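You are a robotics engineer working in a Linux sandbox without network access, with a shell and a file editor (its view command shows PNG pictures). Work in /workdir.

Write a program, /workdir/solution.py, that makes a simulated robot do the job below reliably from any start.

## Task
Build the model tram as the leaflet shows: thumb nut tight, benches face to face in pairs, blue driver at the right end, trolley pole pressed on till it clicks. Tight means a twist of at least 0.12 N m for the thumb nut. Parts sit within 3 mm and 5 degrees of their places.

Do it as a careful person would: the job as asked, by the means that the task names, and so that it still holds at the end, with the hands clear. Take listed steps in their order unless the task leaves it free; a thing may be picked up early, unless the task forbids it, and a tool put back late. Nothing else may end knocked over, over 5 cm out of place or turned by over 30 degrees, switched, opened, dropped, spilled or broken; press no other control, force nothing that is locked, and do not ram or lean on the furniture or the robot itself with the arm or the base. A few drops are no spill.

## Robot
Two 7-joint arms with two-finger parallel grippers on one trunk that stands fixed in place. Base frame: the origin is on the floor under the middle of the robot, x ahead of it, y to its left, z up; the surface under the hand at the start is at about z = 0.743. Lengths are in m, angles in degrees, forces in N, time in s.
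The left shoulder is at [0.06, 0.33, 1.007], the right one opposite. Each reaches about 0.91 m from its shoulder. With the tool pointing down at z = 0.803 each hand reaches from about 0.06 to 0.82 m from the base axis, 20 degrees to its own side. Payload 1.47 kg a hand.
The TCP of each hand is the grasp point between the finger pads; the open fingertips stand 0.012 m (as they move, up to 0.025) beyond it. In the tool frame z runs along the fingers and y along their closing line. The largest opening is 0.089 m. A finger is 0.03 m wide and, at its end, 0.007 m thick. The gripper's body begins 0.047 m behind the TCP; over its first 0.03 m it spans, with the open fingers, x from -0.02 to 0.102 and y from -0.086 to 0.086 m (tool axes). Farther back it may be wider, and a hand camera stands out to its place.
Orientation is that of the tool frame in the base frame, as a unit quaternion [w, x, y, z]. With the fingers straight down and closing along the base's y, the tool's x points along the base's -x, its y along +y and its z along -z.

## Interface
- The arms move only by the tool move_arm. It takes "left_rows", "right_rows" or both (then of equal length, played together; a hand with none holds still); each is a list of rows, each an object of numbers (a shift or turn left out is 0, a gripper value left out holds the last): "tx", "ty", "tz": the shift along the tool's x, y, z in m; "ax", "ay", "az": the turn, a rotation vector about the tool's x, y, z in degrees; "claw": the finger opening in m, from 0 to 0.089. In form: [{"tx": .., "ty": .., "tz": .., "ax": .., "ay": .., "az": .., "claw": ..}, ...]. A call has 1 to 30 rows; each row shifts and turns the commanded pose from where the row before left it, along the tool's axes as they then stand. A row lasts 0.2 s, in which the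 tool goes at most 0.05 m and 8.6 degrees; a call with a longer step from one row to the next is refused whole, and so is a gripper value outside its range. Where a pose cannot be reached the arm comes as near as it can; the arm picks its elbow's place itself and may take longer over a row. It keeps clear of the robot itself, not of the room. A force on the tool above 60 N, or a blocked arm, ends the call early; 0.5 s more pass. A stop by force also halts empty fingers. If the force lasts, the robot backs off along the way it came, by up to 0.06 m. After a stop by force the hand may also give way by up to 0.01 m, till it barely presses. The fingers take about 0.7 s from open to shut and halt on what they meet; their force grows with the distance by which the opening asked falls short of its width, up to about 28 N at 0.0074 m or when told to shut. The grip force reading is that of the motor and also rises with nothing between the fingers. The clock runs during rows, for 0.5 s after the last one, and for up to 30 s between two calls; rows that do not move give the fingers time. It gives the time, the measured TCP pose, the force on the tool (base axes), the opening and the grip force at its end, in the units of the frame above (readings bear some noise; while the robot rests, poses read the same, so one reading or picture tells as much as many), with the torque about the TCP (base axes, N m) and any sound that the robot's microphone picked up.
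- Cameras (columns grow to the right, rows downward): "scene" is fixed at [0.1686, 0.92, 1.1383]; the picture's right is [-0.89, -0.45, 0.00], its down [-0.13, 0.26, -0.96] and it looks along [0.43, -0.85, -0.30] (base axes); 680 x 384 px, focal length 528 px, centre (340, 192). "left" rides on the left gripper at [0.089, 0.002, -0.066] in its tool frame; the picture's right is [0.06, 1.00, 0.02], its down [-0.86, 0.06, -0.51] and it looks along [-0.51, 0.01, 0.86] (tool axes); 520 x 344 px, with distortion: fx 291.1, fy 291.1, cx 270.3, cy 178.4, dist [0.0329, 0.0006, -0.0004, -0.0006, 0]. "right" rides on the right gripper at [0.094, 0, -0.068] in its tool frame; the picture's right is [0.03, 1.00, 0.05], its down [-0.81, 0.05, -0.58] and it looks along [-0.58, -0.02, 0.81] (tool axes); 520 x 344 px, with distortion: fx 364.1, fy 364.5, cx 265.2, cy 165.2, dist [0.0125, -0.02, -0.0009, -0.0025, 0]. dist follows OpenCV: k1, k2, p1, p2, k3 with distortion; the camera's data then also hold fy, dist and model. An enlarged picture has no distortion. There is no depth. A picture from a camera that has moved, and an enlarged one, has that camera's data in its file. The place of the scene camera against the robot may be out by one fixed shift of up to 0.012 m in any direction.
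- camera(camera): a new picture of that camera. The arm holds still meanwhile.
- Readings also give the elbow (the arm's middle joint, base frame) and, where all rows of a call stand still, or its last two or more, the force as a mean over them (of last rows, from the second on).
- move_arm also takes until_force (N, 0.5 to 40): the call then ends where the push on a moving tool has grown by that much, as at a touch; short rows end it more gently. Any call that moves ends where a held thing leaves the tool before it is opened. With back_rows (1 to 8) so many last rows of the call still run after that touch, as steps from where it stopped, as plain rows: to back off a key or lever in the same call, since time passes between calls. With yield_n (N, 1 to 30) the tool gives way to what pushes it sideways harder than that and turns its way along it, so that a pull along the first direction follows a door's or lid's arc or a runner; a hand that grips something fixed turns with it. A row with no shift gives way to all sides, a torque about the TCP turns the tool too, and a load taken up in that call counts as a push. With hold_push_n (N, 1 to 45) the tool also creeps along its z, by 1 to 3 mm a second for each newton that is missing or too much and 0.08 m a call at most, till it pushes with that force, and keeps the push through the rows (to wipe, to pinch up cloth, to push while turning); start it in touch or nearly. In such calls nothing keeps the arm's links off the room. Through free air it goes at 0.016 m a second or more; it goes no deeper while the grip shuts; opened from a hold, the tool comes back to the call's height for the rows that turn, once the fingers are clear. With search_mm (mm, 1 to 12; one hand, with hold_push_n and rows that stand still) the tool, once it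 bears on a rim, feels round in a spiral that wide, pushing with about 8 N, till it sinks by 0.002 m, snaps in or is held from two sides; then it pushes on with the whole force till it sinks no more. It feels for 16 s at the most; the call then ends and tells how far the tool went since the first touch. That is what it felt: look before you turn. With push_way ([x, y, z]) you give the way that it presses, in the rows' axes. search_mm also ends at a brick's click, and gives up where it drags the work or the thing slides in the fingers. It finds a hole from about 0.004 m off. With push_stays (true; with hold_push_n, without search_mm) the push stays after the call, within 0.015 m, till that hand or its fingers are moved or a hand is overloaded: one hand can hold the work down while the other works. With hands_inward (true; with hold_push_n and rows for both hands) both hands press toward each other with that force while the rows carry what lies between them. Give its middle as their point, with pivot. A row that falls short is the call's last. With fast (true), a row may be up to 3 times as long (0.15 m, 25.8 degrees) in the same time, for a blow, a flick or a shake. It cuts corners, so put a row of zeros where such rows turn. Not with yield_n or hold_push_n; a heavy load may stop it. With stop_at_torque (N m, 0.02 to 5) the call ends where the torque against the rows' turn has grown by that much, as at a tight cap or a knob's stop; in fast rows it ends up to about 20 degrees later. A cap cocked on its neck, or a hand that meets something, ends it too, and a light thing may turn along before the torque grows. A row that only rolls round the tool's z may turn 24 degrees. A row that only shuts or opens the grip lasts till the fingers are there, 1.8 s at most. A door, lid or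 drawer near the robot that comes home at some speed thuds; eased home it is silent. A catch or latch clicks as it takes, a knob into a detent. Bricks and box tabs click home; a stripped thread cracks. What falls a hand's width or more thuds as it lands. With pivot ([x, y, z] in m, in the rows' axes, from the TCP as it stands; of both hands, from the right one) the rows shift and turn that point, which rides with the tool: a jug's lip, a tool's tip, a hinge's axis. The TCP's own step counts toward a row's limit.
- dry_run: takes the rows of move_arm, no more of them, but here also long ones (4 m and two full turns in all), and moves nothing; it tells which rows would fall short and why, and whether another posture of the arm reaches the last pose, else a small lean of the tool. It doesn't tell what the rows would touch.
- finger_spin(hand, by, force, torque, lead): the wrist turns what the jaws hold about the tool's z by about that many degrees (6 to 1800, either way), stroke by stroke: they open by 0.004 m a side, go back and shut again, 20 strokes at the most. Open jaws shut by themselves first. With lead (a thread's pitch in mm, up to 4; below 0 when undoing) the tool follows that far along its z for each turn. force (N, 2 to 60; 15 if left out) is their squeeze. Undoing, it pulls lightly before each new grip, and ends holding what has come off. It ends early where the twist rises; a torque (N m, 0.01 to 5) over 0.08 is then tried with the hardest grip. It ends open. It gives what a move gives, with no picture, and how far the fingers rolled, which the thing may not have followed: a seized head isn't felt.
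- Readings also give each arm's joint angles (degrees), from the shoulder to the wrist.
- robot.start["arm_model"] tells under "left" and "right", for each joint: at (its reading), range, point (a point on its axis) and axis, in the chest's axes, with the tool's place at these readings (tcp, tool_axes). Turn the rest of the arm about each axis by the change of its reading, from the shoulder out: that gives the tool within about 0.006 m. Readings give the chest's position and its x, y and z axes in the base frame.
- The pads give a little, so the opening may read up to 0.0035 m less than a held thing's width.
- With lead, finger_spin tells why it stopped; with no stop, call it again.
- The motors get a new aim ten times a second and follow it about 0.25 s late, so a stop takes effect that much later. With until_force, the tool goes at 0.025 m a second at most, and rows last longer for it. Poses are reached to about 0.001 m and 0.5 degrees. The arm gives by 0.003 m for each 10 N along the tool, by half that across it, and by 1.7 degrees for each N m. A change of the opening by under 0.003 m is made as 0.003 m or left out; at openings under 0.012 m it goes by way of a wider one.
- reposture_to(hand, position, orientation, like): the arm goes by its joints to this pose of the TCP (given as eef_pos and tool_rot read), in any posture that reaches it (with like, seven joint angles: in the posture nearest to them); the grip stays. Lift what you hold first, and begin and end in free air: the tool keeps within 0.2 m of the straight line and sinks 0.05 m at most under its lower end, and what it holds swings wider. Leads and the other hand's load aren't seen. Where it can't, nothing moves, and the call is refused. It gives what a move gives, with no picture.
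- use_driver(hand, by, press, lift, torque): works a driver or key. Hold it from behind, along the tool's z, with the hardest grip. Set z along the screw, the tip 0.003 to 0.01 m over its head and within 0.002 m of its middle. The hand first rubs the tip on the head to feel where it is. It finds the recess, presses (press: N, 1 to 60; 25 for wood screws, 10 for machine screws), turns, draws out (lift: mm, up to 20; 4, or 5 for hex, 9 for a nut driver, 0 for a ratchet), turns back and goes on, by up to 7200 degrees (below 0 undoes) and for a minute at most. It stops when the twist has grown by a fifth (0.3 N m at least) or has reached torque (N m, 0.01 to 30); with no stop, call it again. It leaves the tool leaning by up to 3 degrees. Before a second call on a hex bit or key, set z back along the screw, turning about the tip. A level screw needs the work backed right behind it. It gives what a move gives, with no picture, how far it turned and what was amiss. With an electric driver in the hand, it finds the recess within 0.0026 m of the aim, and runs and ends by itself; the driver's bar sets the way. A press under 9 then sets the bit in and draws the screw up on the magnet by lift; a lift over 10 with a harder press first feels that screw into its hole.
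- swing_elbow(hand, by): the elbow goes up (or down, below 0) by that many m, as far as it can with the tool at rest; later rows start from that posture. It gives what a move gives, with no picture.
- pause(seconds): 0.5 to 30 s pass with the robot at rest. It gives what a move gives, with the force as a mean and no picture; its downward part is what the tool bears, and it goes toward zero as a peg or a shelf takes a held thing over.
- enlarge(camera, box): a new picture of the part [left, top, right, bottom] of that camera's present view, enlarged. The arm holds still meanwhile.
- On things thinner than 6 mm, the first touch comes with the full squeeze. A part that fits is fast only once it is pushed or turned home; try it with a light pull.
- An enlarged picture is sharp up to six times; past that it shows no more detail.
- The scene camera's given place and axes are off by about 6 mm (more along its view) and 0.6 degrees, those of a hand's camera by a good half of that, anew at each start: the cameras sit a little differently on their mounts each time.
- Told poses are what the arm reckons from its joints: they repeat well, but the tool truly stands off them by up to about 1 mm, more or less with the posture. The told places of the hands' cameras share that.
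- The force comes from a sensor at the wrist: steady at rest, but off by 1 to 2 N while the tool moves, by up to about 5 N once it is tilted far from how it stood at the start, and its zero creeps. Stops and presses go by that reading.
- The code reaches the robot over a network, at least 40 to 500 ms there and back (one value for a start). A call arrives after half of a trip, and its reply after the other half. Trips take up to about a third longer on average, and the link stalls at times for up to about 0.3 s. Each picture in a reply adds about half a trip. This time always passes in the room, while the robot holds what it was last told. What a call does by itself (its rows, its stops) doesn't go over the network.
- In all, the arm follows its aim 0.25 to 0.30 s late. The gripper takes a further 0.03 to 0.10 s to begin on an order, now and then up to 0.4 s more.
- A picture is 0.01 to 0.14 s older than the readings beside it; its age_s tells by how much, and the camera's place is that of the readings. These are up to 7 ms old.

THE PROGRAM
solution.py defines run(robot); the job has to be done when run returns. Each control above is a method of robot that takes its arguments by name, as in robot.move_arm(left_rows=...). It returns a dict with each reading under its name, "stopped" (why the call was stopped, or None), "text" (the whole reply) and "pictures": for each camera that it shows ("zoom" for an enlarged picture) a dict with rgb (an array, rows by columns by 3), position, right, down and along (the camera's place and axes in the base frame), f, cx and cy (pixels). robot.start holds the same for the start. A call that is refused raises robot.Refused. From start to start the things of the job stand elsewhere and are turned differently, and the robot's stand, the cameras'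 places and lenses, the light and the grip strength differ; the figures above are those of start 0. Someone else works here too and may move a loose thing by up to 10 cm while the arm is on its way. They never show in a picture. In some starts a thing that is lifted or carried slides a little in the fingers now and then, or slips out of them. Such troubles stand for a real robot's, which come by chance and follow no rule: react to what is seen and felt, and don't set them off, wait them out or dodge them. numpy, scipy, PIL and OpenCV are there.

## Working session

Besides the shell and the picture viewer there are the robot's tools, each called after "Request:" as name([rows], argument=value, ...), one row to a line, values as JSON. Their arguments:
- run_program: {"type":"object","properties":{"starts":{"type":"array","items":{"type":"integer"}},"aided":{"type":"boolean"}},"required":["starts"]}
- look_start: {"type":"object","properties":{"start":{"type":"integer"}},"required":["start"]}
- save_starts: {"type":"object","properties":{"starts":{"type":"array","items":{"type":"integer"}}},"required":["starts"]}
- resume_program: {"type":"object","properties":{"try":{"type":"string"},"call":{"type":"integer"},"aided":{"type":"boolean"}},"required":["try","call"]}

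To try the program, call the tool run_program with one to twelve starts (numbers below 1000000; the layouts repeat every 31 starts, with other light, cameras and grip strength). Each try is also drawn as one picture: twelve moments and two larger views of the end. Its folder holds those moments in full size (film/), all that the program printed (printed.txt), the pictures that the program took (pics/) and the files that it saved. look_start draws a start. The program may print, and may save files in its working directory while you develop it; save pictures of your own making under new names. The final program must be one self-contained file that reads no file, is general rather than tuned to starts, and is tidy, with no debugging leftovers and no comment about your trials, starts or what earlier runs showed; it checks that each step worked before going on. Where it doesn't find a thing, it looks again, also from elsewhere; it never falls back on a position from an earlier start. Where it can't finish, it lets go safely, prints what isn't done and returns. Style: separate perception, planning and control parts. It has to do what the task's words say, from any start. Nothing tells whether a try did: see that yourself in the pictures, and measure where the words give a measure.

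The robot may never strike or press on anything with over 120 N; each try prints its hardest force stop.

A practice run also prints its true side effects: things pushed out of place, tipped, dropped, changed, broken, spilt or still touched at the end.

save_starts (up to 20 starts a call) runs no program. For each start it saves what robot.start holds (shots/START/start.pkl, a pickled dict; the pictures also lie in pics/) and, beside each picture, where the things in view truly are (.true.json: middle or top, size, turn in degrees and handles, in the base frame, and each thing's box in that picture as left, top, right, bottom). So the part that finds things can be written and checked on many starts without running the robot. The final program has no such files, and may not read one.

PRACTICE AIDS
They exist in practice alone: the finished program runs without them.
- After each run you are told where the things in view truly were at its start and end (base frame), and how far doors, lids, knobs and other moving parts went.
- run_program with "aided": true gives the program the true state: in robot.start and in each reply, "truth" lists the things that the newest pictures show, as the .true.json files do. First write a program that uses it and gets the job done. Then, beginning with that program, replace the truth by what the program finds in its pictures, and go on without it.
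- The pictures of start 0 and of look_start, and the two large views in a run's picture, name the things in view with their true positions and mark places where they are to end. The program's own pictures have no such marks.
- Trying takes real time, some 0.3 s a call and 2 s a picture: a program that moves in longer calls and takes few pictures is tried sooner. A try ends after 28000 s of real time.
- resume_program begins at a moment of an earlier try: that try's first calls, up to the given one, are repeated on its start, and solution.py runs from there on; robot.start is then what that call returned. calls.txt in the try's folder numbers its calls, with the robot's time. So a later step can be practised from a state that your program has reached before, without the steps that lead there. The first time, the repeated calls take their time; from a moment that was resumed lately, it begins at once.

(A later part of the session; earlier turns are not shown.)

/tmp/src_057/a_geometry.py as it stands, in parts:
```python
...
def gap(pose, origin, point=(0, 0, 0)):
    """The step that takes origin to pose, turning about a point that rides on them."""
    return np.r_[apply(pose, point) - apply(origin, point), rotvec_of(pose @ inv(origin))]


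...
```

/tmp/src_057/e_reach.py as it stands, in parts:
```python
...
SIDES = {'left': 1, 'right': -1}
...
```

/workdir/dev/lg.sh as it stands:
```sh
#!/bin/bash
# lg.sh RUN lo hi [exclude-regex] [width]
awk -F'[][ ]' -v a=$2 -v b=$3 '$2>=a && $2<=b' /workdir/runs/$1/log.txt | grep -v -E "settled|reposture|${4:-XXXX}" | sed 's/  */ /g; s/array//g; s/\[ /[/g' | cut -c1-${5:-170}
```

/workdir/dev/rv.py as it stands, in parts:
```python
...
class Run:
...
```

Request:
run_program(starts=[141,148,149,150,151,152,154,155,158,160,162,165], aided=true)

```text
start 141: the program ran to its end; ended at 2679 s after 1386 calls; force stops 0; side effects: none; picture: runs/059_start141/film.png
truly, at the start (base frame, m): cobbled plinth middle [0.605, 0.105, 0.771], turned -89.0 degrees; wheelset middle [0.544, 0.577, 0.75], turned 107.0 degrees; wheelset middle [0.456, -0.32, 0.75], turned -82.0 degrees; tram truck middle [0.392, 0.367, 0.752], turned 108.0 degrees; tram floor middle [0.424, 0.072, 0.743], turned -106.0 degrees; tram bench middle [0.495, -0.206, 0.754], turned -20.0 degrees; tram bench middle [0.461, -0.139, 0.754], turned -23.0 degrees; tram bench middle [0.62, 0.516, 0.754], turned 129.0 degrees; tram bench middle [0.406, -0.233, 0.754], turned 46.0 degrees; driver figure middle [0.462, -0.059, 0.759], turned 147.0 degrees; passenger figure middle [0.39, -0.082, 0.759], turned -122.0 degrees; tram side middle [0.482, 0.353, 0.771], turned -103.0 degrees; tram side middle [0.524, 0.343, 0.771], turned 77.0 degrees; tram cab middle [0.705, 0.089, 0.767], turned -115.0 degrees; tram cab middle [0.445, -0.258, 0.767], turned -4.0 degrees; tram roof middle [0.84, 0.343, 0.755], turned -177.0 degrees
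truly, at the end (base frame, m): cobbled plinth middle [0.606, 0.107, 0.771], turned -89.0 degrees; wheelset middle [0.606, 0.139, 0.767], turned -89.0 degrees; tram truck middle [0.607, 0.107, 0.776], turned -89.0 degrees; tram floor middle [0.606, 0.107, 0.787], turned 91.0 degrees; tram bench middle [0.606, 0.13, 0.801], turned 91.0 degrees; tram bench middle [0.606, 0.083, 0.801], turned -89.0 degrees; tram bench middle [0.606, 0.161, 0.801], turned -90.0 degrees; tram bench middle [0.607, 0.053, 0.801], turned 90.0 degrees; driver figure middle [0.607, 0.033, 0.806], turned 64.0 degrees; passenger figure middle [0.606, 0.18, 0.806], turned 68.0 degrees; tram side middle [0.586, 0.106, 0.814], turned -89.0 degrees; tram side middle [0.627, 0.107, 0.814], turned 91.0 degrees; tram cab middle [0.606, 0.202, 0.814], turned 91.0 degrees; tram cab middle [0.608, 0.012, 0.814], turned -89.0 degrees; tram roof middle [0.839, 0.344, 0.755], turned -178.0 degrees; destination box middle [0.602, 0.321, 0.748], turned -60.0 degrees
Setback: the passenger slipped out of the fingers
Setback: the left arm has no way to its goal
Setback: the left arm has no way to its goal
Setback: the left arm has no way to its goal
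Setback: the left arm has no way to its goal
Setback: the left arm has no way to its goal
Setback: the left arm has no way to its goal
Setback: the left arm has no way to its goal
Setback: the left arm has no way to its goal
Setback: the left arm has no way to its goal
Setback: the left arm has no way to its goal
Setback: the left arm has no way to its goal
Setback: the left arm has no way to its goal
Setback: the left arm has no way to its goal
Setback: the left arm has no way to its goal
Setback: the left arm has no way to its goal
Setback: the left arm has no way to its goal
Setback: the left arm has no way to its goal
Setback: the left arm has no way to its goal
Giving up: a step keeps failing
Not done: roof, right destination box, left destination box, trolley pole, pressing the trolley pole on

start 148: the program ran to its end; ended at 2448 s after 1407 calls; force stops 0; side effects: none; picture: runs/059_start148/film.png
truly, at the start (base frame, m): cobbled plinth middle [0.692, 0.045, 0.763], turned -106.0 degrees; wheelset middle [0.729, -0.198, 0.742], turned 41.0 degrees; wheelset middle [0.598, -0.316, 0.742], turned 5.0 degrees; tram truck middle [0.534, 0.282, 0.744], turned -86.0 degrees; tram floor middle [0.488, 0.088, 0.735], turned -98.0 degrees; tram bench middle [0.509, -0.092, 0.745], turned 146.0 degrees; tram bench middle [0.633, -0.146, 0.745], turned -123.0 degrees; tram bench middle [0.623, 0.406, 0.745], turned -25.0 degrees; tram bench middle [0.528, -0.303, 0.745], turned 99.0 degrees; driver figure middle [0.676, -0.146, 0.751], turned -156.0 degrees; passenger figure middle [0.528, -0.148, 0.751], turned -81.0 degrees; tram side middle [0.609, 0.285, 0.763], turned -94.0 degrees; tram side middle [0.653, 0.282, 0.763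], turned 86.0 degrees; tram cab middle [0.642, -0.391, 0.759], turned -95.0 degrees; tram cab middle [0.6, 0.111, 0.759], turned 4.0 degrees; tram roof middle [0.833, 0.367, 0.746], turned -55.0 degrees
truly, at the end (base frame, m): cobbled plinth middle [0.624, 0.034, 0.763], turned -90.0 degrees; tram truck middle [0.625, 0.034, 0.768], turned 90.0 degrees; tram floor middle [0.625, 0.034, 0.779], turned 90.0 degrees; tram bench middle [0.625, 0.087, 0.792], turned -90.0 degrees; tram bench middle [0.625, 0.058, 0.792], turned 90.0 degrees; tram bench middle [0.625, 0.01, 0.792], turned -90.0 degrees; tram bench middle [0.625, -0.02, 0.792], turned 90.0 degrees; driver figure middle [0.625, -0.04, 0.797], turned 99.0 degrees; passenger figure middle [0.625, 0.107, 0.797], turned 9.0 degrees; tram side middle [0.646, 0.033, 0.806], turned 90.0 degrees; tram side middle [0.604, 0.034, 0.806], turned -90.0 degrees; tram cab middle [0.625, -0.062, 0.806], turned -90.0 degrees; tram cab middle [0.625, 0.128, 0.806], turned 90.0 degrees; tram roof middle [0.625, 0.033, 0.843], turned -90.0 degrees; destination box middle [0.626, 0.127, 0.844], turned 90.0 degrees; destination box middle [0.625, -0.061, 0.844], turned -90.0 degrees
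Setback: the nut lies a little differently
Setback: the bench slipped out of the fingers
Setback: the bench is not where it was
Setback: the near side slid too far in the fingers
Setback: the near side slid too far in the fingers
Setback: the cab does not sit right in the fingers
Setback: the trolley pole does not sit in its place
Setback: the trolley pole points aside
The tram is built.

start 149: the program ran to its end; ended at 1698 s after 1109 calls; force stops 0; side effects: none; picture: runs/059_start149/film.png
truly, at the start (base frame, m): cobbled plinth middle [0.662, 0.073, 0.771], turned 50.0 degrees; wheelset middle [0.603, 0.482, 0.75], turned -115.0 degrees; wheelset middle [0.644, -0.113, 0.75], turned -90.0 degrees; tram truck middle [0.436, 0.28, 0.752], turned 113.0 degrees; tram floor middle [0.428, 0.035, 0.743], turned -110.0 degrees; tram bench middle [0.452, -0.162, 0.754], turned 167.0 degrees; tram bench middle [0.522, -0.173, 0.754], turned 35.0 degrees; tram bench middle [0.574, -0.113, 0.754], turned 58.0 degrees; tram bench middle [0.347, -0.41, 0.754], turned -77.0 degrees; driver figure middle [0.413, -0.314, 0.759], turned -69.0 degrees; passenger figure middle [0.396, -0.194, 0.759], turned -78.0 degrees; tram side middle [0.585, 0.335, 0.771], turned -109.0 degrees; tram side middle [0.626, 0.321, 0.771], turned 71.0 degrees; tram cab middle [0.493, -0.291, 0.767], turned 0.0 degrees; tram cab middle [0.4, -0.241, 0.767], turned -47.0 degrees; tram roof middle [0.732, 0.34, 0.755], turned -108.0 degrees
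truly, at the end (base frame, m): cobbled plinth middle [0.562, 0.019, 0.771], turned 79.0 degrees; wheelset middle [0.555, -0.013, 0.767], turned -101.0 degrees; wheelset middle [0.569, 0.05, 0.767], turned -101.0 degrees; tram truck middle [0.563, 0.019, 0.776], turned 79.0 degrees; tram floor middle [0.563, 0.019, 0.787], turned -101.0 degrees; tram bench middle [0.558, -0.004, 0.801], turned -101.0 degrees; tram bench middle [0.553, -0.034, 0.801], turned 79.0 degrees; tram bench middle [0.568, 0.042, 0.801], turned 79.0 degrees; tram bench middle [0.574, 0.071, 0.801], turned -102.0 degrees; passenger figure middle [0.548, -0.053, 0.806], turned 88.0 degrees; tram side middle [0.583, 0.014, 0.814], turned 79.0 degrees; tram side middle [0.543, 0.023, 0.814], turned -101.0 degrees; tram cab middle [0.544, -0.075, 0.814], turned -101.0 degrees; tram cab middle [0.582, 0.112, 0.814], turned 79.0 degrees; tram roof middle [0.563, 0.019, 0.852], turned -101.0 degrees; destination box middle [0.545, -0.073, 0.853], turned -101.0 degrees
Setback: the passenger is not where it was
Setback: the right arm has no way to its goal
Setback: the right arm has no way to its goal
The tram is built.

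start 150: the program ran to its end; ended at 2114 s after 1096 calls; force stops 0; side effects: none; picture: runs/059_start150/film.png
truly, at the start (base frame, m): cobbled plinth middle [0.619, -0.07, 0.777], turned 101.0 degrees; wheelset middle [0.42, -0.416, 0.756], turned -71.0 degrees; wheelset middle [0.507, -0.358, 0.756], turned -143.0 degrees; tram truck middle [0.454, 0.086, 0.758], turned -163.0 degrees; tram floor middle [0.495, -0.093, 0.749], turned -66.0 degrees; tram bench middle [0.417, -0.14, 0.76], turned -105.0 degrees; tram bench middle [0.431, -0.263, 0.76], turned -58.0 degrees; tram bench middle [0.559, 0.464, 0.76], turned 78.0 degrees; tram bench middle [0.375, 0.474, 0.76], turned -65.0 degrees; driver figure middle [0.557, -0.232, 0.765], turned -168.0 degrees; passenger figure middle [0.496, -0.26, 0.765], turned -129.0 degrees; tram side middle [0.503, 0.249, 0.777], turned -84.0 degrees; tram side middle [0.547, 0.254, 0.777], turned 96.0 degrees; tram cab middle [0.807, -0.342, 0.773], turned 26.0 degrees; tram cab middle [0.466, -0.308, 0.773], turned 93.0 degrees; tram roof middle [0.672, 0.389, 0.761], turned -5.0 degrees
truly, at the end (base frame, m): cobbled plinth middle [0.618, -0.07, 0.777], turned 100.0 degrees; tram truck middle [0.618, -0.07, 0.782], turned 100.0 degrees; tram floor middle [0.619, -0.07, 0.793], turned -80.0 degrees; tram bench middle [0.628, -0.123, 0.807], turned 100.0 degrees; tram bench middle [0.623, -0.094, 0.807], turned -80.0 degrees; tram bench middle [0.609, -0.018, 0.807], turned -80.0 degrees; tram bench middle [0.615, -0.047, 0.807], turned 100.0 degrees; driver figure middle [0.606, 0.002, 0.812], turned -78.0 degrees; passenger figure middle [0.631, -0.144, 0.812], turned 113.0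 degrees; tram side middle [0.597, -0.074, 0.821], turned -80.0 degrees; tram side middle [0.639, -0.067, 0.82], turned 100.0 degrees; tram cab middle [0.636, -0.164, 0.82], turned -80.0 degrees; tram cab middle [0.602, 0.024, 0.82], turned 100.0 degrees; tram roof middle [0.619, -0.071, 0.858], turned -80.0 degrees; destination box middle [0.603, 0.022, 0.859], turned -80.0 degrees; destination box middle [0.635, -0.164, 0.859], turned -80.0 degrees
Setback: the wheelset slipped out of the fingers
Setback: the bench slipped out of the fingers
Setback: the bench is not where it was
The tram is built.

start 151: the program ran to its end; ended at 1540 s after 979 calls; force stops 0; side effects: none; picture: runs/059_start151/film.png
truly, at the start (base frame, m): cobbled plinth middle [0.677, 0.089, 0.778], turned 94.0 degrees; wheelset middle [0.536, 0.383, 0.757], turned 64.0 degrees; wheelset middle [0.637, -0.259, 0.757], turned 159.0 degrees; tram truck middle [0.492, 0.32, 0.759], turned 175.0 degrees; tram floor middle [0.509, 0.105, 0.75], turned 74.0 degrees; tram bench middle [0.549, -0.166, 0.761], turned 53.0 degrees; tram bench middle [0.6, -0.059, 0.761], turned -48.0 degrees; tram bench middle [0.646, 0.308, 0.761], turned -11.0 degrees; tram bench middle [0.547, -0.418, 0.761], turned -70.0 degrees; driver figure middle [0.64, -0.102, 0.766], turned 113.0 degrees; passenger figure middle [0.589, -0.202, 0.766], turned -176.0 degrees; tram side middle [0.598, 0.435, 0.778], turned -91.0 degrees; tram side middle [0.642, 0.435, 0.778], turned 89.0 degrees; tram cab middle [0.505, -0.323, 0.774], turned 97.0 degrees; tram cab middle [0.735, -0.085, 0.774], turned -30.0 degrees; tram roof middle [0.871, 0.404, 0.762], turned -23.0 degrees
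truly, at the end (base frame, m): cobbled plinth middle [0.64, 0.118, 0.778], turned 79.0 degrees; wheelset middle [0.647, 0.149, 0.774], turned 79.0 degrees; tram truck middle [0.64, 0.118, 0.783], turned -101.0 degrees; tram floor middle [0.64, 0.118, 0.794], turned 79.0 degrees; tram bench middle [0.63, 0.066, 0.808], turned 79.0 degrees; tram bench middle [0.635, 0.094, 0.808], turned -101.0 degrees; tram bench middle [0.645, 0.141, 0.808], turned 78.0 degrees; tram bench middle [0.651, 0.171, 0.808], turned -101.0 degrees; driver figure middle [0.655, 0.191, 0.813], turned 105.0 degrees; passenger figure middle [0.626, 0.045, 0.813], turned 102.0 degrees; tram side middle [0.661, 0.114, 0.821], turned 79.0 degrees; tram side middle [0.62, 0.122, 0.821], turned -101.0 degrees; tram cab middle [0.66, 0.212, 0.821], turned 79.0 degrees; tram cab middle [0.622, 0.025, 0.821], turned -101.0 degrees; tram roof middle [0.641, 0.118, 0.859], turned 79.0 degrees; destination box middle [0.623, 0.026, 0.86], turned -102.0 degrees
The tram is built.

start 152: the program ran to its end; ended at 1881 s after 1087 calls; force stops 0; side effects: none; picture: runs/059_start152/film.png
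truly, at the start (base frame, m): cobbled plinth middle [0.678, 0.186, 0.773], turned 95.0 degrees; wheelset middle [0.526, 0.024, 0.752], turned -2.0 degrees; wheelset middle [0.596, 0.346, 0.752], turned -31.0 degrees; tram truck middle [0.428, 0.692, 0.754], turned 168.0 degrees; tram floor middle [0.456, 0.187, 0.745], turned -75.0 degrees; tram bench middle [0.565, 0.638, 0.756], turned 32.0 degrees; tram bench middle [0.674, 0.002, 0.756], turned 134.0 degrees; tram bench middle [0.593, -0.168, 0.756], turned -95.0 degrees; tram bench middle [0.641, -0.031, 0.756], turned -70.0 degrees; driver figure middle [0.663, -0.067, 0.761], turned -131.0 degrees; passenger figure middle [0.692, -0.298, 0.761], turned -42.0 degrees; tram side middle [0.53, 0.489, 0.773], turned -82.0 degrees; tram side middle [0.574, 0.494, 0.773], turned 98.0 degrees; tram cab middle [0.564, 0.11, 0.769], turned -87.0 degrees; tram cab middle [0.738, -0.04, 0.769], turned -92.0 degrees; tram roof middle [0.809, 0.523, 0.757], turned -74.0 degrees
truly, at the end (base frame, m): cobbled plinth middle [0.525, 0.076, 0.773], turned 96.0 degrees; wheelset middle [0.528, 0.045, 0.769], turned 95.0 degrees; wheelset middle [0.524, 0.109, 0.769], turned 95.0 degrees; tram truck middle [0.525, 0.076, 0.778], turned 95.0 degrees; tram floor middle [0.525, 0.076, 0.789], turned -85.0 degrees; tram bench middle [0.527, 0.053, 0.803], turned -85.0 degrees; tram bench middle [0.522, 0.1, 0.803], turned 95.0 degrees; tram bench middle [0.529, 0.023, 0.803], turned 95.0 degrees; tram bench middle [0.52, 0.13, 0.803], turned -85.0 degrees; driver figure middle [0.518, 0.15, 0.808], turned -27.0 degrees; passenger figure middle [0.531, 0.003, 0.808], turned -111.0 degrees; tram side middle [0.504, 0.075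, 0.816], turned -85.0 degrees; tram side middle [0.546, 0.078, 0.816], turned 95.0 degrees; tram cab middle [0.516, 0.171, 0.816], turned 95.0 degrees; tram cab middle [0.534, -0.018, 0.816], turned -85.0 degrees; tram roof middle [0.524, 0.077, 0.854], turned -85.0 degrees
Setback: the nut lies a little differently
The tram is built.

start 154: the program ran to its end; ended at 1895 s after 1071 calls; force stops 0; side effects: none; picture: runs/059_start154/film.png
truly, at the start (base frame, m): cobbled plinth middle [0.704, 0.003, 0.769], turned 111.0 degrees; wheelset middle [0.695, -0.384, 0.748], turned -101.0 degrees; wheelset middle [0.594, -0.18, 0.748], turned -167.0 degrees; tram truck middle [0.489, 0.258, 0.75], turned 22.0 degrees; tram floor middle [0.551, 0.028, 0.741], turned -87.0 degrees; tram bench middle [0.632, 0.481, 0.751], turned -111.0 degrees; tram bench middle [0.51, -0.165, 0.751], turned -45.0 degrees; tram bench middle [0.664, -0.449, 0.751], turned -138.0 degrees; tram bench middle [0.526, -0.288, 0.751], turned 63.0 degrees; driver figure middle [0.472, -0.285, 0.757], turned 55.0 degrees; passenger figure middle [0.611, 0.213, 0.757], turned -102.0 degrees; tram side middle [0.597, 0.343, 0.769], turned -103.0 degrees; tram side middle [0.64, 0.333, 0.769], turned 77.0 degrees; tram cab middle [0.646, -0.168, 0.765], turned 180.0 degrees; tram cab middle [0.532, -0.212, 0.765], turned -174.0 degrees; tram roof middle [0.745, 0.293, 0.752], turned 90.0 degrees
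truly, at the end (base frame, m): cobbled plinth middle [0.58, 0.014, 0.769], turned 95.0 degrees; wheelset middle [0.578, 0.046, 0.765], turned -85.0 degrees; tram truck middle [0.58, 0.014, 0.774], turned -84.0 degrees; tram floor middle [0.58, 0.015, 0.785], turned -85.0 degrees; tram bench middle [0.578, 0.038, 0.798], turned 95.0 degrees; tram bench middle [0.575, 0.068, 0.798], turned -85.0 degrees; tram bench middle [0.585, -0.039, 0.798], turned 95.0 degrees; tram bench middle [0.583, -0.009, 0.798], turned -85.0 degrees; driver figure middle [0.573, 0.088, 0.804], turned 136.0 degrees; passenger figure middle [0.588, -0.059, 0.804], turned 155.0 degrees; tram side middle [0.601, 0.016, 0.812], turned 95.0 degrees; tram side middle [0.56, 0.013, 0.812], turned -85.0 degrees; tram cab middle [0.572, 0.109, 0.812], turned 95.0 degrees; tram cab middle [0.589, -0.08, 0.812], turned -85.0 degrees; tram roof middle [0.58, 0.013, 0.849], turned 95.0 degrees; destination box middle [0.589, -0.08, 0.85], turned -85.0 degrees
Setback: the bench is not where it was
Setback: the roof does not sit in its place
The tram is built.

start 155: the program ran to its end; ended at 2171 s after 1296 calls; force stops 0; side effects: none; picture: runs/059_start155/film.png
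truly, at the start (base frame, m): cobbled plinth middle [0.716, -0.049, 0.775], turned -1.0 degrees; wheelset middle [0.514, 0.362, 0.754], turned -136.0 degrees; wheelset middle [0.527, -0.206, 0.754], turned -142.0 degrees; tram truck middle [0.543, 0.275, 0.756], turned -2.0 degrees; tram floor middle [0.513, 0.029, 0.747], turned -101.0 degrees; tram bench middle [0.804, -0.204, 0.758], turned -159.0 degrees; tram bench middle [0.669, 0.502, 0.758], turned -87.0 degrees; tram bench middle [0.899, -0.374, 0.758], turned -150.0 degrees; tram bench middle [0.454, -0.384, 0.758], turned -178.0 degrees; driver figure middle [0.451, -0.299, 0.763], turned 8.0 degrees; passenger figure middle [0.497, -0.113, 0.763], turned 60.0 degrees; tram side middle [0.67, 0.334, 0.775], turned -96.0 degrees; tram side middle [0.714, 0.33, 0.775], turned 84.0 degrees; tram cab middle [0.851, -0.333, 0.771], turned -18.0 degrees; tram cab middle [0.62, -0.392, 0.771], turned 81.0 degrees; tram roof middle [0.879, 0.366, 0.759], turned -7.0 degrees
truly, at the end (base frame, m): cobbled plinth middle [0.584, 0.037, 0.775], turned -77.0 degrees; wheelset middle [0.59, 0.006, 0.771], turned 103.0 degrees; wheelset middle [0.576, 0.069, 0.771], turned 103.0 degrees; tram truck middle [0.583, 0.037, 0.78], turned -76.0 degrees; tram floor middle [0.584, 0.037, 0.791], turned 104.0 degrees; tram bench middle [0.589, 0.014, 0.805], turned -76.0 degrees; tram bench middle [0.578, 0.06, 0.805], turned 104.0 degrees; tram bench middle [0.596, -0.015, 0.805], turned 104.0 degrees; tram bench middle [0.571, 0.089, 0.805], turned -77.0 degrees; driver figure middle [0.601, -0.034, 0.81], turned -79.0 degrees; passenger figure middle [0.566, 0.109, 0.81], turned 170.0 degrees; tram side middle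 [0.563, 0.032, 0.818], turned -76.0 degrees; tram side middle [0.604, 0.042, 0.818], turned 103.0 degrees; tram cab middle [0.562, 0.13, 0.818], turned 104.0 degrees; tram cab middle [0.606, -0.056, 0.818], turned -76.0 degrees; tram roof middle [0.585, 0.036, 0.856], turned -76.0 degrees
Setback: the bench is not where it was
Setback: the box slipped out of the fingers
Setback: the pole slipped out of the fingers
Setback: the trolley pole points aside
Setback: the trolley pole does not go in
The tram is built.

start 158: the program ran to its end; ended at 1904 s after 1057 calls; force stops 0; side effects: none; picture: runs/059_start158/film.png
truly, at the start (base frame, m): cobbled plinth middle [0.716, 0.035, 0.764], turned -84.0 degrees; wheelset middle [0.706, 0.231, 0.743], turned 75.0 degrees; wheelset middle [0.602, -0.322, 0.743], turned 116.0 degrees; tram truck middle [0.411, 0.339, 0.745], turned -54.0 degrees; tram floor middle [0.488, 0.104, 0.736], turned 93.0 degrees; tram bench middle [0.397, -0.141, 0.746], turned 9.0 degrees; tram bench middle [0.399, -0.036, 0.746], turned -87.0 degrees; tram bench middle [0.547, -0.381, 0.746], turned 82.0 degrees; driver figure middle [0.447, -0.168, 0.751], turned -50.0 degrees; passenger figure middle [0.535, -0.045, 0.751], turned -173.0 degrees; tram side middle [0.519, 0.35, 0.764], turned -70.0 degrees; tram side middle [0.56, 0.365, 0.764], turned 110.0 degrees; tram cab middle [0.499, -0.253, 0.76], turned -141.0 degrees; tram cab middle [0.431, -0.234, 0.76], turned -120.0 degrees; tram roof middle [0.675, 0.401, 0.747], turned 84.0 degrees; destination box middle [0.649, 0.571, 0.74], turned -39.0 degrees
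truly, at the end (base frame, m): cobbled plinth middle [0.6, 0.094, 0.764], turned -84.0 degrees; wheelset middle [0.599, 0.127, 0.76], turned -84.0 degrees; tram truck middle [0.601, 0.094, 0.769], turned 97.0 degrees; tram floor middle [0.601, 0.094, 0.78], turned -83.0 degrees; tram bench middle [0.595, 0.148, 0.793], turned -83.0 degrees; tram bench middle [0.599, 0.118, 0.793], turned 97.0 degrees; tram bench middle [0.604, 0.071, 0.793], turned -83.0 degrees; tram bench middle [0.607, 0.041, 0.793], turned 97.0 degrees; driver figure middle [0.609, 0.021, 0.798], turned -142.0 degrees; passenger figure middle [0.593, 0.167, 0.798], turned 125.0 degrees; tram side middle [0.621, 0.097, 0.807], turned 97.0 degrees; tram side middle [0.58, 0.092, 0.807], turned -83.0 degrees; tram cab middle [0.612, 0.0, 0.807], turned -83.0 degrees; tram cab middle [0.59, 0.189, 0.807], turned 97.0 degrees; tram roof middle [0.601, 0.095, 0.844], turned -83.0 degrees; destination box middle [0.59, 0.189, 0.845], turned -84.0 degrees
Setback: the nut slipped out of the fingers
Setback: the truck slipped out of the fingers
Setback: the side lies a little differently
The tram is built.

start 160: the program ran to its end; ended at 1951 s after 1218 calls; force stops 0; side effects: none; picture: runs/059_start160/film.png
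truly, at the start (base frame, m): cobbled plinth middle [0.622, 0.175, 0.766], turned 16.0 degrees; wheelset middle [0.563, -0.242, 0.745], turned -34.0 degrees; wheelset middle [0.368, 0.369, 0.745], turned 51.0 degrees; tram truck middle [0.614, 0.349, 0.747], turned 143.0 degrees; tram floor middle [0.435, 0.317, 0.738], turned -102.0 degrees; tram bench middle [0.505, 0.048, 0.748], turned 38.0 degrees; tram bench middle [0.469, -0.072, 0.748], turned -99.0 degrees; tram bench middle [0.406, -0.106, 0.748], turned 158.0 degrees; tram bench middle [0.8, -0.073, 0.748], turned -26.0 degrees; driver figure middle [0.486, -0.124, 0.753], turned 92.0 degrees; passenger figure middle [0.681, -0.251, 0.753], turned 93.0 degrees; tram side middle [0.556, 0.509, 0.766], turned -97.0 degrees; tram side middle [0.6, 0.504, 0.766], turned 83.0 degrees; tram cab middle [0.616, -0.031, 0.762], turned 88.0 degrees; tram cab middle [0.459, -0.264, 0.762], turned 111.0 degrees; tram roof middle [0.583, 0.663, 0.749], turned 6.0 degrees
truly, at the end (base frame, m): cobbled plinth middle [0.519, 0.058, 0.766], turned 75.0 degrees; tram truck middle [0.519, 0.058, 0.771], turned -105.0 degrees; tram floor middle [0.519, 0.058, 0.782], turned -105.0 degrees; tram bench middle [0.506, 0.006, 0.795], turned 75.0 degrees; tram bench middle [0.525, 0.082, 0.795], turned 76.0 degrees; tram bench middle [0.512, 0.035, 0.795], turned -105.0 degrees; tram bench middle [0.532, 0.11, 0.795], turned -105.0 degrees; tram side middle [0.539, 0.052, 0.809], turned 76.0 degrees; tram side middle [0.498, 0.063, 0.809], turned -105.0 degrees; tram cab middle [0.494, -0.034, 0.809], turned -105.0 degrees; tram cab middle [0.542, 0.15, 0.809], turned 75.0 degrees; tram roof middle [0.518, 0.057, 0.846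], turned 76.0 degrees; destination box middle [0.494, -0.035, 0.847], turned -105.0 degrees; destination box middle [0.542, 0.148, 0.847], turned 75.0 degrees; trolley pole middle [0.512, 0.032, 0.878], turned 77.0 degrees; wheel rest middle [0.412, 0.551, 0.738], turned -106.0 degrees
Setback: the trolley pole points aside
The tram is built.

start 162: the program ran to its end; ended at 1619 s after 895 calls; force stops 0; side effects: none; picture: runs/059_start162/film.png
truly, at the start (base frame, m): cobbled plinth middle [0.623, -0.021, 0.78], turned -79.0 degrees; wheelset middle [0.61, -0.36, 0.759], turned 125.0 degrees; wheelset middle [0.425, -0.472, 0.759], turned -81.0 degrees; tram truck middle [0.483, 0.136, 0.761], turned -18.0 degrees; tram floor middle [0.462, -0.069, 0.752], turned 80.0 degrees; tram bench middle [0.442, 0.234, 0.763], turned 89.0 degrees; tram bench middle [0.601, -0.266, 0.763], turned -142.0 degrees; tram bench middle [0.48, -0.342, 0.763], turned 11.0 degrees; tram bench middle [0.445, 0.514, 0.763], turned -92.0 degrees; driver figure middle [0.663, -0.269, 0.768], turned -105.0 degrees; passenger figure middle [0.539, -0.187, 0.768], turned -116.0 degrees; tram side middle [0.52, 0.32, 0.78], turned -72.0 degrees; tram side middle [0.562, 0.334, 0.78], turned 108.0 degrees; tram cab middle [0.439, -0.375, 0.776], turned -61.0 degrees; tram cab middle [0.571, -0.525, 0.776], turned -117.0 degrees; tram roof middle [0.772, 0.347, 0.764], turned 81.0 degrees
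truly, at the end (base frame, m): cobbled plinth middle [0.624, -0.024, 0.78], turned -81.0 degrees; tram truck middle [0.625, -0.024, 0.785], turned -80.0 degrees; tram floor middle [0.625, -0.024, 0.796], turned -80.0 degrees; tram bench middle [0.629, -0.047, 0.81], turned -80.0 degrees; tram bench middle [0.615, 0.028, 0.81], turned -80.0 degrees; tram bench middle [0.634, -0.077, 0.81], turned 100.0 degrees; tram bench middle [0.621, -0.001, 0.81], turned 100.0 degrees; driver figure middle [0.637, -0.097, 0.815], turned -178.0 degrees; passenger figure middle [0.612, 0.048, 0.815], turned -91.0 degrees; tram side middle [0.604, -0.027, 0.823], turned -80.0 degrees; tram side middle [0.646, -0.02, 0.823], turned 100.0 degrees; tram cab middle [0.608, 0.07, 0.823], turned 100.0 degrees; tram cab middle [0.64, -0.118, 0.823], turned -80.0 degrees; tram roof middle [0.624, -0.023, 0.861], turned -80.0 degrees; destination box middle [0.608, 0.07, 0.862], turned 100.0 degrees; destination box middle [0.64, -0.116, 0.862], turned 100.0 degrees
The tram is built.

start 165: the program ran to its end; ended at 1868 s after 1008 calls; force stops 0; side effects: none; picture: runs/059_start165/film.png
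truly, at the start (base frame, m): cobbled plinth middle [0.666, 0.202, 0.762], turned 152.0 degrees; wheelset middle [0.4, 0.547, 0.741], turned -131.0 degrees; wheelset middle [0.449, 0.426, 0.741], turned -53.0 degrees; tram truck middle [0.525, 0.414, 0.743], turned 92.0 degrees; tram floor middle [0.462, 0.149, 0.734], turned -90.0 degrees; tram bench middle [0.557, -0.045, 0.745], turned -112.0 degrees; tram bench middle [0.583, -0.218, 0.745], turned 21.0 degrees; tram bench middle [0.498, -0.099, 0.745], turned 50.0 degrees; tram bench middle [0.689, -0.068, 0.745], turned -143.0 degrees; driver figure middle [0.537, -0.188, 0.75], turned 57.0 degrees; passenger figure middle [0.474, -0.166, 0.75], turned -28.0 degrees; tram side middle [0.586, 0.482, 0.762], turned -82.0 degrees; tram side middle [0.63, 0.488, 0.762], turned 98.0 degrees; tram cab middle [0.634, -0.171, 0.758], turned 127.0 degrees; tram cab middle [0.664, -0.013, 0.758], turned 75.0 degrees; tram roof middle [0.717, 0.478, 0.746], turned 93.0 degrees
truly, at the end (base frame, m): cobbled plinth middle [0.601, 0.18, 0.762], turned 92.0 degrees; wheelset middle [0.602, 0.148, 0.758], turned -89.0 degrees; wheelset middle [0.601, 0.212, 0.758], turned -89.0 degrees; tram truck middle [0.602, 0.18, 0.767], turned 91.0 degrees; tram floor middle [0.602, 0.18, 0.778], turned -89.0 degrees; tram bench middle [0.602, 0.157, 0.792], turned -89.0 degrees; tram bench middle [0.601, 0.204, 0.792], turned 91.0 degrees; tram bench middle [0.603, 0.127, 0.792], turned 91.0 degrees; tram bench middle [0.6, 0.234, 0.792], turned -89.0 degrees; driver figure middle [0.6, 0.254, 0.797], turned 66.0 degrees; passenger figure middle [0.603, 0.107, 0.797], turned -132.0 degrees; tram side middle [0.622, 0.181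, 0.805], turned 91.0 degrees; tram side middle [0.581, 0.18, 0.805], turned -89.0 degrees; tram cab middle [0.604, 0.085, 0.805], turned -89.0 degrees; tram cab middle [0.6, 0.276, 0.805], turned 91.0 degrees; tram roof middle [0.602, 0.18, 0.843], turned 91.0 degrees
Setback: the bench slipped out of the fingers
The tram is built.
```

```bash
cd /workdir; ls runs/059_start141; for s in 141 148 149 154 155 158 160; do python3 dev/sl.py 059_start$s | tr -d '\n' | sed -E 's/SETBACK//g' | cut -c1-1500; echo; echo; done; dev/lg.sh 059_start141 780 900 'zzz' 300 | grep -v inspect | tail -22
```

```text
calls.txt
film
film.png
log.txt
pics
pins.pkl
printed.txt
solution.py
states.pkl
views.pkl
059_start141  |158 L:wheel |184 R:wheel |213 L:truck 25 26 25 26 26 |261 L:floor-mv0 |279 L:floor 20 20 |309 L:nut 12 12 6 p14 6 sk-0.10 |416 L:bench |442 L:bench |469 L:bench |494 R:bench-mv0 |516 R:bench |542 L:drive |571 L:passe SLIP lost pin {SECOND LOOK bench 2 True} {I 5} |632 L:box-mv0 |650 R:passe-mv0 |671 L:passe-mv60  [688] REFUSED reposture_to it found no way there; nothing moved  [690] REFUSED reposture_to it found no way there; nothing moved pin |714 L:passe 4 12 4 {RIM passenger [-0. -0. -1.06]} |763 L:side |788 L:side |811 R:cab |840 L:cab-mv0 |863 L:cab {SECOND LOOK bench 2 True} {I 10} |927 L:roof-mv0  [936]  the left arm has no way to its goal 1  [936]  the left arm has no way to its goal 2  [936]  the left arm has no way to its goal 3 |939 L:roof-mv0  [948]  the left arm has no way to its goal 1  [948]  the left arm has no way to its goal 2  [948]  the left arm has no way to its goal 3 |951 L:roof-mv15  [960]  the left arm has no way to its goal 1  [960]  the left arm has no way to its goal 2  [960]  the left arm has no way to its goal 3 |963 L:roof-mv15  [972]  the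 left arm has no way to its goal 1  [972]  the left arm has no way to its goal 2  [972]  the left arm has no way to its goal 3 |975 L:box-mv0 |991 L:roof-hand  [1001]  the left arm has no way to its goal 1  [1001]  the left arm has no way to its goal 2  [1001]  the left arm has no way to its goal 3 |1004 L:roof-hand  [1014]  the left arm has no way to its goal 1  [1014]  the left arm has no way t


059_start148  |152 L:cab-mv0 |169 L:plint-mv0 |185 R:wheel |212 R:wheel-mv0 |229 R:wheel |252 L:truck-mv0 |274 L:truck |298 L:floor 19 |325 R:nut  [332]  the nut lies a little differently 1 |332 R:nut 11 12 6 p14 6 sk-1.47 sk-1.28 sk-1.07 sk-0.70 |460 L:bench |485 R:bench |515 R:bench SLIP lost pin |553 L:bench-mv0 |572 L:bench |597 R:bench-mv2 pin |632 R:bench-mv30 pin |663 R:bench  [667]  the bench is not where it was 1 pin |698 R:bench |722 R:drive |748 L:passe |785 L:side  [799]  the near side slid too far in the fingers 1 pin |830 L:side  [845]  the near side slid too far in the fingers 1 pin |873 L:side 4 12 10 {RIM near side [-0.08 0.01 4.53]} |908 L:side |931 R:cab  [949]  the cab does not sit right in the fingers 1 pin |983 R:cab |1011 L:cab {SECOND LOOK bench 2 True} {I 10} |1081 L:roof-mv15 |1097 L:roof |1118 R:box |1146 L:box pin |1190 R:pole-mv14 |1208 R:pole-hand sw0.5 sw0.3 3 sw7.9 {SECOND LOOK trolley pole False}  [1269]  the trolley pole does not sit in its place 1 pin {SECOND LOOK right destination box True} {I 3} |1315 L:pole sw0.0 sw0.0 6 3 sw2.7 {LOOSEN trolley pole}  [1346]  the trolley pole points aside 1 {I 1} |1346 L:pole sw-0.0 sw-0.3 3 sw0.6 p12 snap p20 p1 {I 4}  [1407] END real 2466 cpu 244 elbow -0.4681 MB 471


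059_start149  |170 R:bench-mv0 |191 L:plint-mv0 |211 L:wheel |237 R:wheel |264 L:truck |293 L:floor |314 R:nut 6 p14 6 sk-0.24 |408 L:bench |433 L:bench |459 R:bench |488 R:bench |514 R:drive |539 L:passe  [547]  the passenger is not where it was 1 {I 5} |573 R:passe |613 L:side |638 L:side 4 12 9 {RIM far side [-0.06 0.03 3.83]} |672 L:cab |697 R:cab {I 10} |762 L:roof |784 L:box |811 R:box pin |854 R:pole-hand ~  [856]  the right arm has no way to its goal 1 pin |890 R:pole-hand ~  [892]  the right arm has no way to its goal 1 pin |925 R:pole-mv9 |943 R:pole-hand sw-0.1 sw-0.1 6 6 6 6 6 sw-0.2 6 6 6 6 6 sw0.3 6 6 6 6 6 sw0.2 6 6 3 sw-0.5 snap p1 {SECOND LOOK right destination box True} {I 4}  [1109] END real 1840 cpu 173 elbow -0.481 MB 396


059_start154  |158 R:floor-mv0 |179 L:plint-mv15 |199 R:wheel |227 R:wheel |250 L:truck |275 R:floor |302 R:nut-mv15 |318 R:nut 6 p14 6 sk0.02 |409 R:bench |437 R:bench |463 L:bench |491 R:bench-mv0  [500]  the bench is not where it was 1 {I 3} pin |552 R:bench |578 R:drive |602 L:passe |640 L:side |665 L:side |688 R:cab |716 R:cab {I 10} |775 L:roof {SECOND LOOK roof False}  [809]  the roof does not sit in its place 1 pin {I 10} |855 L:roof-mv0 |872 L:roof |894 L:box |919 R:box pin |961 R:pole-mv8 |979 R:pole-hand sw-0.5 sw-0.1 7 7 2 sw0.5 snap p1 {I 4}  [1071] END real 1798 cpu 173 elbow -0.4041 MB 454


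059_start155  |165 L:floor-mv0 |187 R:plint-mv15 |207 R:wheel |232 L:wheel |259 L:truck |280 L:floor-mv0 |296 L:floor |317 R:nut 6 p14 6 sk0.46 |411 R:bench  [418]  the bench is not where it was 1 pin |445 R:bench |471 L:bench |500 R:bench-mv15 |520 R:bench |547 R:cab-mv30 |565 R:bench-mv45 |583 R:bench |608 R:drive |633 L:passe |669 L:side |693 L:side |715 R:cab |744 R:cab-mv30 |760 R:cab {I 10} |819 L:roof-mv15 |835 L:roof |857 R:box |886 R:box thud lost {I 2} pin |947 L:box-mv1 |968 L:box-mv60 pin |999 L:box pin |1042 R:pole-mv8 SLIP lost pin |1081 R:pole sw0.6 sw-0.4 3 sw2.9 {LOOSEN trolley pole}  [1104]  the trolley pole points aside 1 {I 1} |1104 L:pole sw1.0 sw0.4 5 5 5 5 5 sw-0.2 5 5 5 5 5 sw0.2 5 5 5 5 5 sw-0.2 5 4 5 4 5  [1212]  the trolley pole does not go in 1 pin |1237 L:pole sw0.6 sw-0.0 2 sw1.1 snap p1 {I 4}  [1296] END real 2177 cpu 206 elbow -0.523 MB 466


059_start158  |162 R:passe-mv0 |182 R:nut-mv0 thud lost pin |216 R:nut-mv0 |237 L:plint-mv15 |257 L:wheel |282 R:wheel |312 L:truck SLIP lost pin |349 L:truck |372 L:floor |395 R:nut 6 p14 6 sk-1.74 sk-0.78 sk0.25 |517 L:bench |544 L:bench |570 R:bench |601 R:bench |626 L:drive |656 R:passe-mv0 |676 L:passe |714 L:side  [720]  the side lies a little differently 1 |720 L:side |743 L:side |766 R:cab |794 L:cab {I 10} |856 L:roof |879 L:box |906 L:box pin |949 L:pole-mv9 |971 R:pole-hand sw0.2 sw-0.1 2 sw-1.1 snap p1 {I 4}  [1057] END real 1992 cpu 219 elbow -0.4369 MB 432


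059_start160  |204 L:bench-mv0 |223 R:bench-mv0 |245 L:plint-mv0 |265 R:wheel pin |322 L:wheel |346 L:truck {SECOND LOOK truck True} |381 L:floor |405 R:nut 6 p14 6 sk0.00 |504 L:bench |530 L:bench |555 R:bench |587 R:bench-mv30 |605 L:bench |635 L:drive |659 R:passe |705 L:side 2 |731 L:side |755 R:cab |787 L:cab-mv0 |810 L:cab {I 10} |865 L:roof |889 L:box 3 10 3 {RIM right destination box [0.02 -0.01 -2.03]} |925 L:box pin |969 R:pole-mv8 |986 L:pole-hand sw-0.5 sw-0.1 7 2 sw-2.6 {LOOSEN trolley pole}  [1046]  the trolley pole points aside 1 {I 1} |1046 L:pole sw-0.3 sw-0.2 3 sw0.5 p12 p20 snap p28 p1 {SECOND LOOK right destination box True} {SECOND LOOK left destination box False} {I 4 ['box']} pin |1144 L:box-mv1 pin |1182 L:box  [1218] END real 1961 cpu 197 elbow -0.3961 MB 424


[850 1487s] fit _fit_or_forget cab q=0.88 n=596 [-0.95 -0.29 0.17 0. 0. -0.12]
[854 1494s] grasp 22.0/22 [0. 0. 1.02 0. -0.19 0. ] [0.6 0.9 1.1]
[859 1503s] fit check_load cab q=0.87 n=660 [0.05 -0.98 -0.64 0.23 -0.47 -0.4 ]
[859 1503s] fit check_load cab q=0.90 n=663 [0.35 -0.97 -1.23 0.25 -0.53 -0.43]
[861 1508s] felt True 5.56 above goal; xy [0.15 0.05] F [0.9 0.9 1.2]
[861 1508s] note cab [720. 480. 768.] 0 [0. 0. 1.]
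[863 1510s] PLAN left cab left cab [720. 480. 768.] cost 0.0 w48 lean 0 up [0. 0. 1.] seat
[868 1517s] fit _fit_or_forget cab q=0.76 n=930 [0.07 0.9 0.17 -0. 0. 0.13]
[872 1525s] grasp 48.0/48 [-0.56 0. 0.4 0. -0.12 0. ] [0.6 0.8 1.3]
[878 1534s] fit check_load cab q=0.84 n=1673 [-0.11 -0.47 -0.31 -0.18 -0.46 0.26]
[878 1534s] fit check_load cab q=0.84 n=1672 [0.14 -0.45 -0.63 -0.33 -0.7 0.16]
[878 1534s] fit line_up floor q=0.81 n=453 [-0.86 1.38 -0.44 -0. 0. -0.01]
[882 1540s] fit check_load cab q=0.81 n=1699 [-0.06 0.67 -0.06 0.1 0.2 0.08]
[882 1540s] fit check_load cab q=0.81 n=1681 [0.07 0.71 -0.21 0.15 0.11 0.11]
[882 1540s] fit line_up floor q=0.80 n=402 [0.17 0.43 -0.09 -0. 0. -0.01]
[884 1545s] felt False 0.41 above goal; xy [0.53 -0.55] F [-0.6 1.3 3.1]
[885 1550s] slipped in: F [-0.8 1.3 1.1] at [0.49 -0.42 -0.21]
[886 1552s] felt True 4.09 above goal; xy [0.52 -0.19] F [-0.1 1.4 1.4]
[886 1552s] HEIGHT left cab -0.90 F [-0.1 1.4 1.4] T [-0.16 0.11 -0.02] off [-0.37 -0.57 -0.9 ]
[889 1554s] fit _is_seated floor q=0.77 n=354 [0.28 1.69 -0.68 -0. 0. -0.06]
[889 1554s] fit <genexpr> cab q=0.82 n=805 [-0.01 -0.91 -0.75 -0. -0. -0.01]
[889 1554s] fit <genexpr> cab q=0.83 n=808 [-0.01 -1.05 -0.74 -0.55 0.01 0.1 ]
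```

```bash
cd /workdir/dev && cat > t50.py <<'E'
from rv import *
for name in sorted(glob.glob('/workdir/runs/059*')):
    R=Run(os.path.basename(name)); out=[]
    for side in SIDES:
        ms=[m for m in R.meta.values() if m['side']==side]; M=[inv(m['tool'])@m['pose']@inv(m['state']['arms'][side]['correction']) for m in ms if m['tag']!='get_bearings']
        g=np.array([gap(x,M[0]) for x in M]); g-=np.median(g,0); out.append((g.std(0).round(2),np.abs(g).max(0).round(1)))
    print(name[-3:],*out[0],*out[1])
E
python3 t50.py; ls ../runs/059_start141/pics | head -5; cat ../runs/059_start141/pics/$(ls ../runs/059_start141/pics | grep zoom.json | head -1); ./lg.sh 059_start141 927 937 'zzz' 250
```

```text
141 [0.16 0.19 0.2  0.05 0.05 0.04] [0.5 0.8 1.  0.2 0.1 0.1] [0.15 0.2  0.22 0.06 0.05 0.03] [0.4 0.5 0.7 0.1 0.1 0.1]
148 [0.16 0.24 0.25 0.11 0.07 0.06] [0.6 1.8 0.9 0.2 0.2 0.3] [0.2  0.19 0.23 0.11 0.07 0.05] [0.5 0.5 0.8 0.2 0.2 0.1]
149 [0.19 0.15 0.21 0.05 0.05 0.05] [0.5 0.4 0.8 0.1 0.1 0.1] [0.15 0.19 0.22 0.04 0.05 0.04] [0.4 0.5 0.6 0.1 0.1 0.1]
150 [0.17 0.23 0.18 0.05 0.06 0.05] [0.4 0.8 0.6 0.1 0.2 0.1] [0.16 0.18 0.27 0.04 0.05 0.04] [0.7 0.7 1.  0.2 0.1 0.1]
151 [0.17 0.17 0.18 0.05 0.08 0.05] [0.6 0.5 0.5 0.1 0.2 0.1] [0.18 0.15 0.2  0.07 0.07 0.05] [0.4 0.4 0.5 0.2 0.1 0.1]
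152 [0.19 0.19 0.2  0.06 0.07 0.05] [0.5 0.6 0.7 0.1 0.2 0.3] [0.14 0.21 0.25 0.06 0.07 0.05] [0.3 0.7 0.6 0.1 0.2 0.1]
154 [0.17 0.19 0.23 0.06 0.05 0.06] [0.6 0.4 0.9 0.2 0.2 0.1] [0.21 0.2  0.25 0.07 0.05 0.05] [0.5 0.5 1.3 0.2 0.1 0.1]
155 [0.17 0.15 0.17 0.04 0.05 0.04] [0.5 0.5 0.6 0.1 0.1 0.1] [0.15 0.18 0.2  0.04 0.05 0.04] [0.4 0.5 0.7 0.1 0.1 0.1]
158 [0.16 0.19 0.22 0.06 0.06 0.05] [0.6 0.6 0.8 0.1 0.1 0.1] [0.19 0.18 0.26 0.06 0.06 0.05] [0.6 0.5 0.7 0.1 0.1 0.1]
160 [0.17 0.2  0.18 0.08 0.06 0.05] [0.5 1.  0.6 0.3 0.2 0.2] [0.16 0.26 0.25 0.07 0.06 0.05] [0.4 1.6 1.2 0.2 0.2 0.2]
162 [0.18 0.23 0.33 0.05 0.06 0.09] [0.5 0.9 1.6 0.1 0.2 0.5] [0.18 0.17 0.24 0.05 0.06 0.05] [0.8 0.5 0.7 0.1 0.1 0.2]
165 [0.18 0.21 0.21 0.05 0.05 0.05] [0.6 0.7 1.  0.1 0.1 0.1] [0.18 0.18 0.23 0.06 0.05 0.04] [0.4 0.4 0.8 0.1 0.1 0.1]
000_left.json
000_left.png
000_right.json
000_right.png
000_scene.json
{"position": [0.5032, 0.1643, 1.2072], "right": [0.9694, -0.0062, 0.2454], "down": [-0.0579, -0.9773, 0.2038], "along": [0.2386, -0.2117, -0.9477], "f": 297.7, "cx": 269.1, "cy": 171.2, "age_s": 0.014}[927 1590s] fit _is_seated floor q=0.56 n=1385 [0.45 0.17 -1.45 -0. 0. -0.18]
[927 1590s] fit <genexpr> bench q=0.81 n=759 [0.03 -0. -0.68 0. 0. 0.29]
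[927 1590s] fit <genexpr> bench q=0.80 n=764 [0. 0.15 -1.16 0.49 -1.91 -0.07]
[927 1590s] SECOND LOOK bench 2 True
[927 1590s] INSPECTED 10 []
[927 1590s] PLAN roof left roof [840. 342. 755.] cost 9.1 w56.0 lean 0 up [0. 0. 1.] [740. 430. 740.] [0. 0. 1.] to 0
[931 1602s] fit _fit_or_forget roof q=0.84 n=412 [0.15 0.67 0.5 -0. 0. 0.12]
[935 1610s] grasp 56.1/56.0 [-0.66 0. -0. 0. 0.23 0. ] [-0.2 0.6 1.3]
[936 1612s] SETBACK the left arm has no way to its goal 1
[936 1612s] SETBACK the left arm has no way to its goal 2
[936 1612s] SETBACK the left arm has no way to its goal 3
[937 1617s] felt True 4.93 above goal; xy [0.2 0. ] F [1.2 0.5 0.6]
[937 1617s] note roof [839. 342. 755.] 3 [-0. -0. 1.]
```

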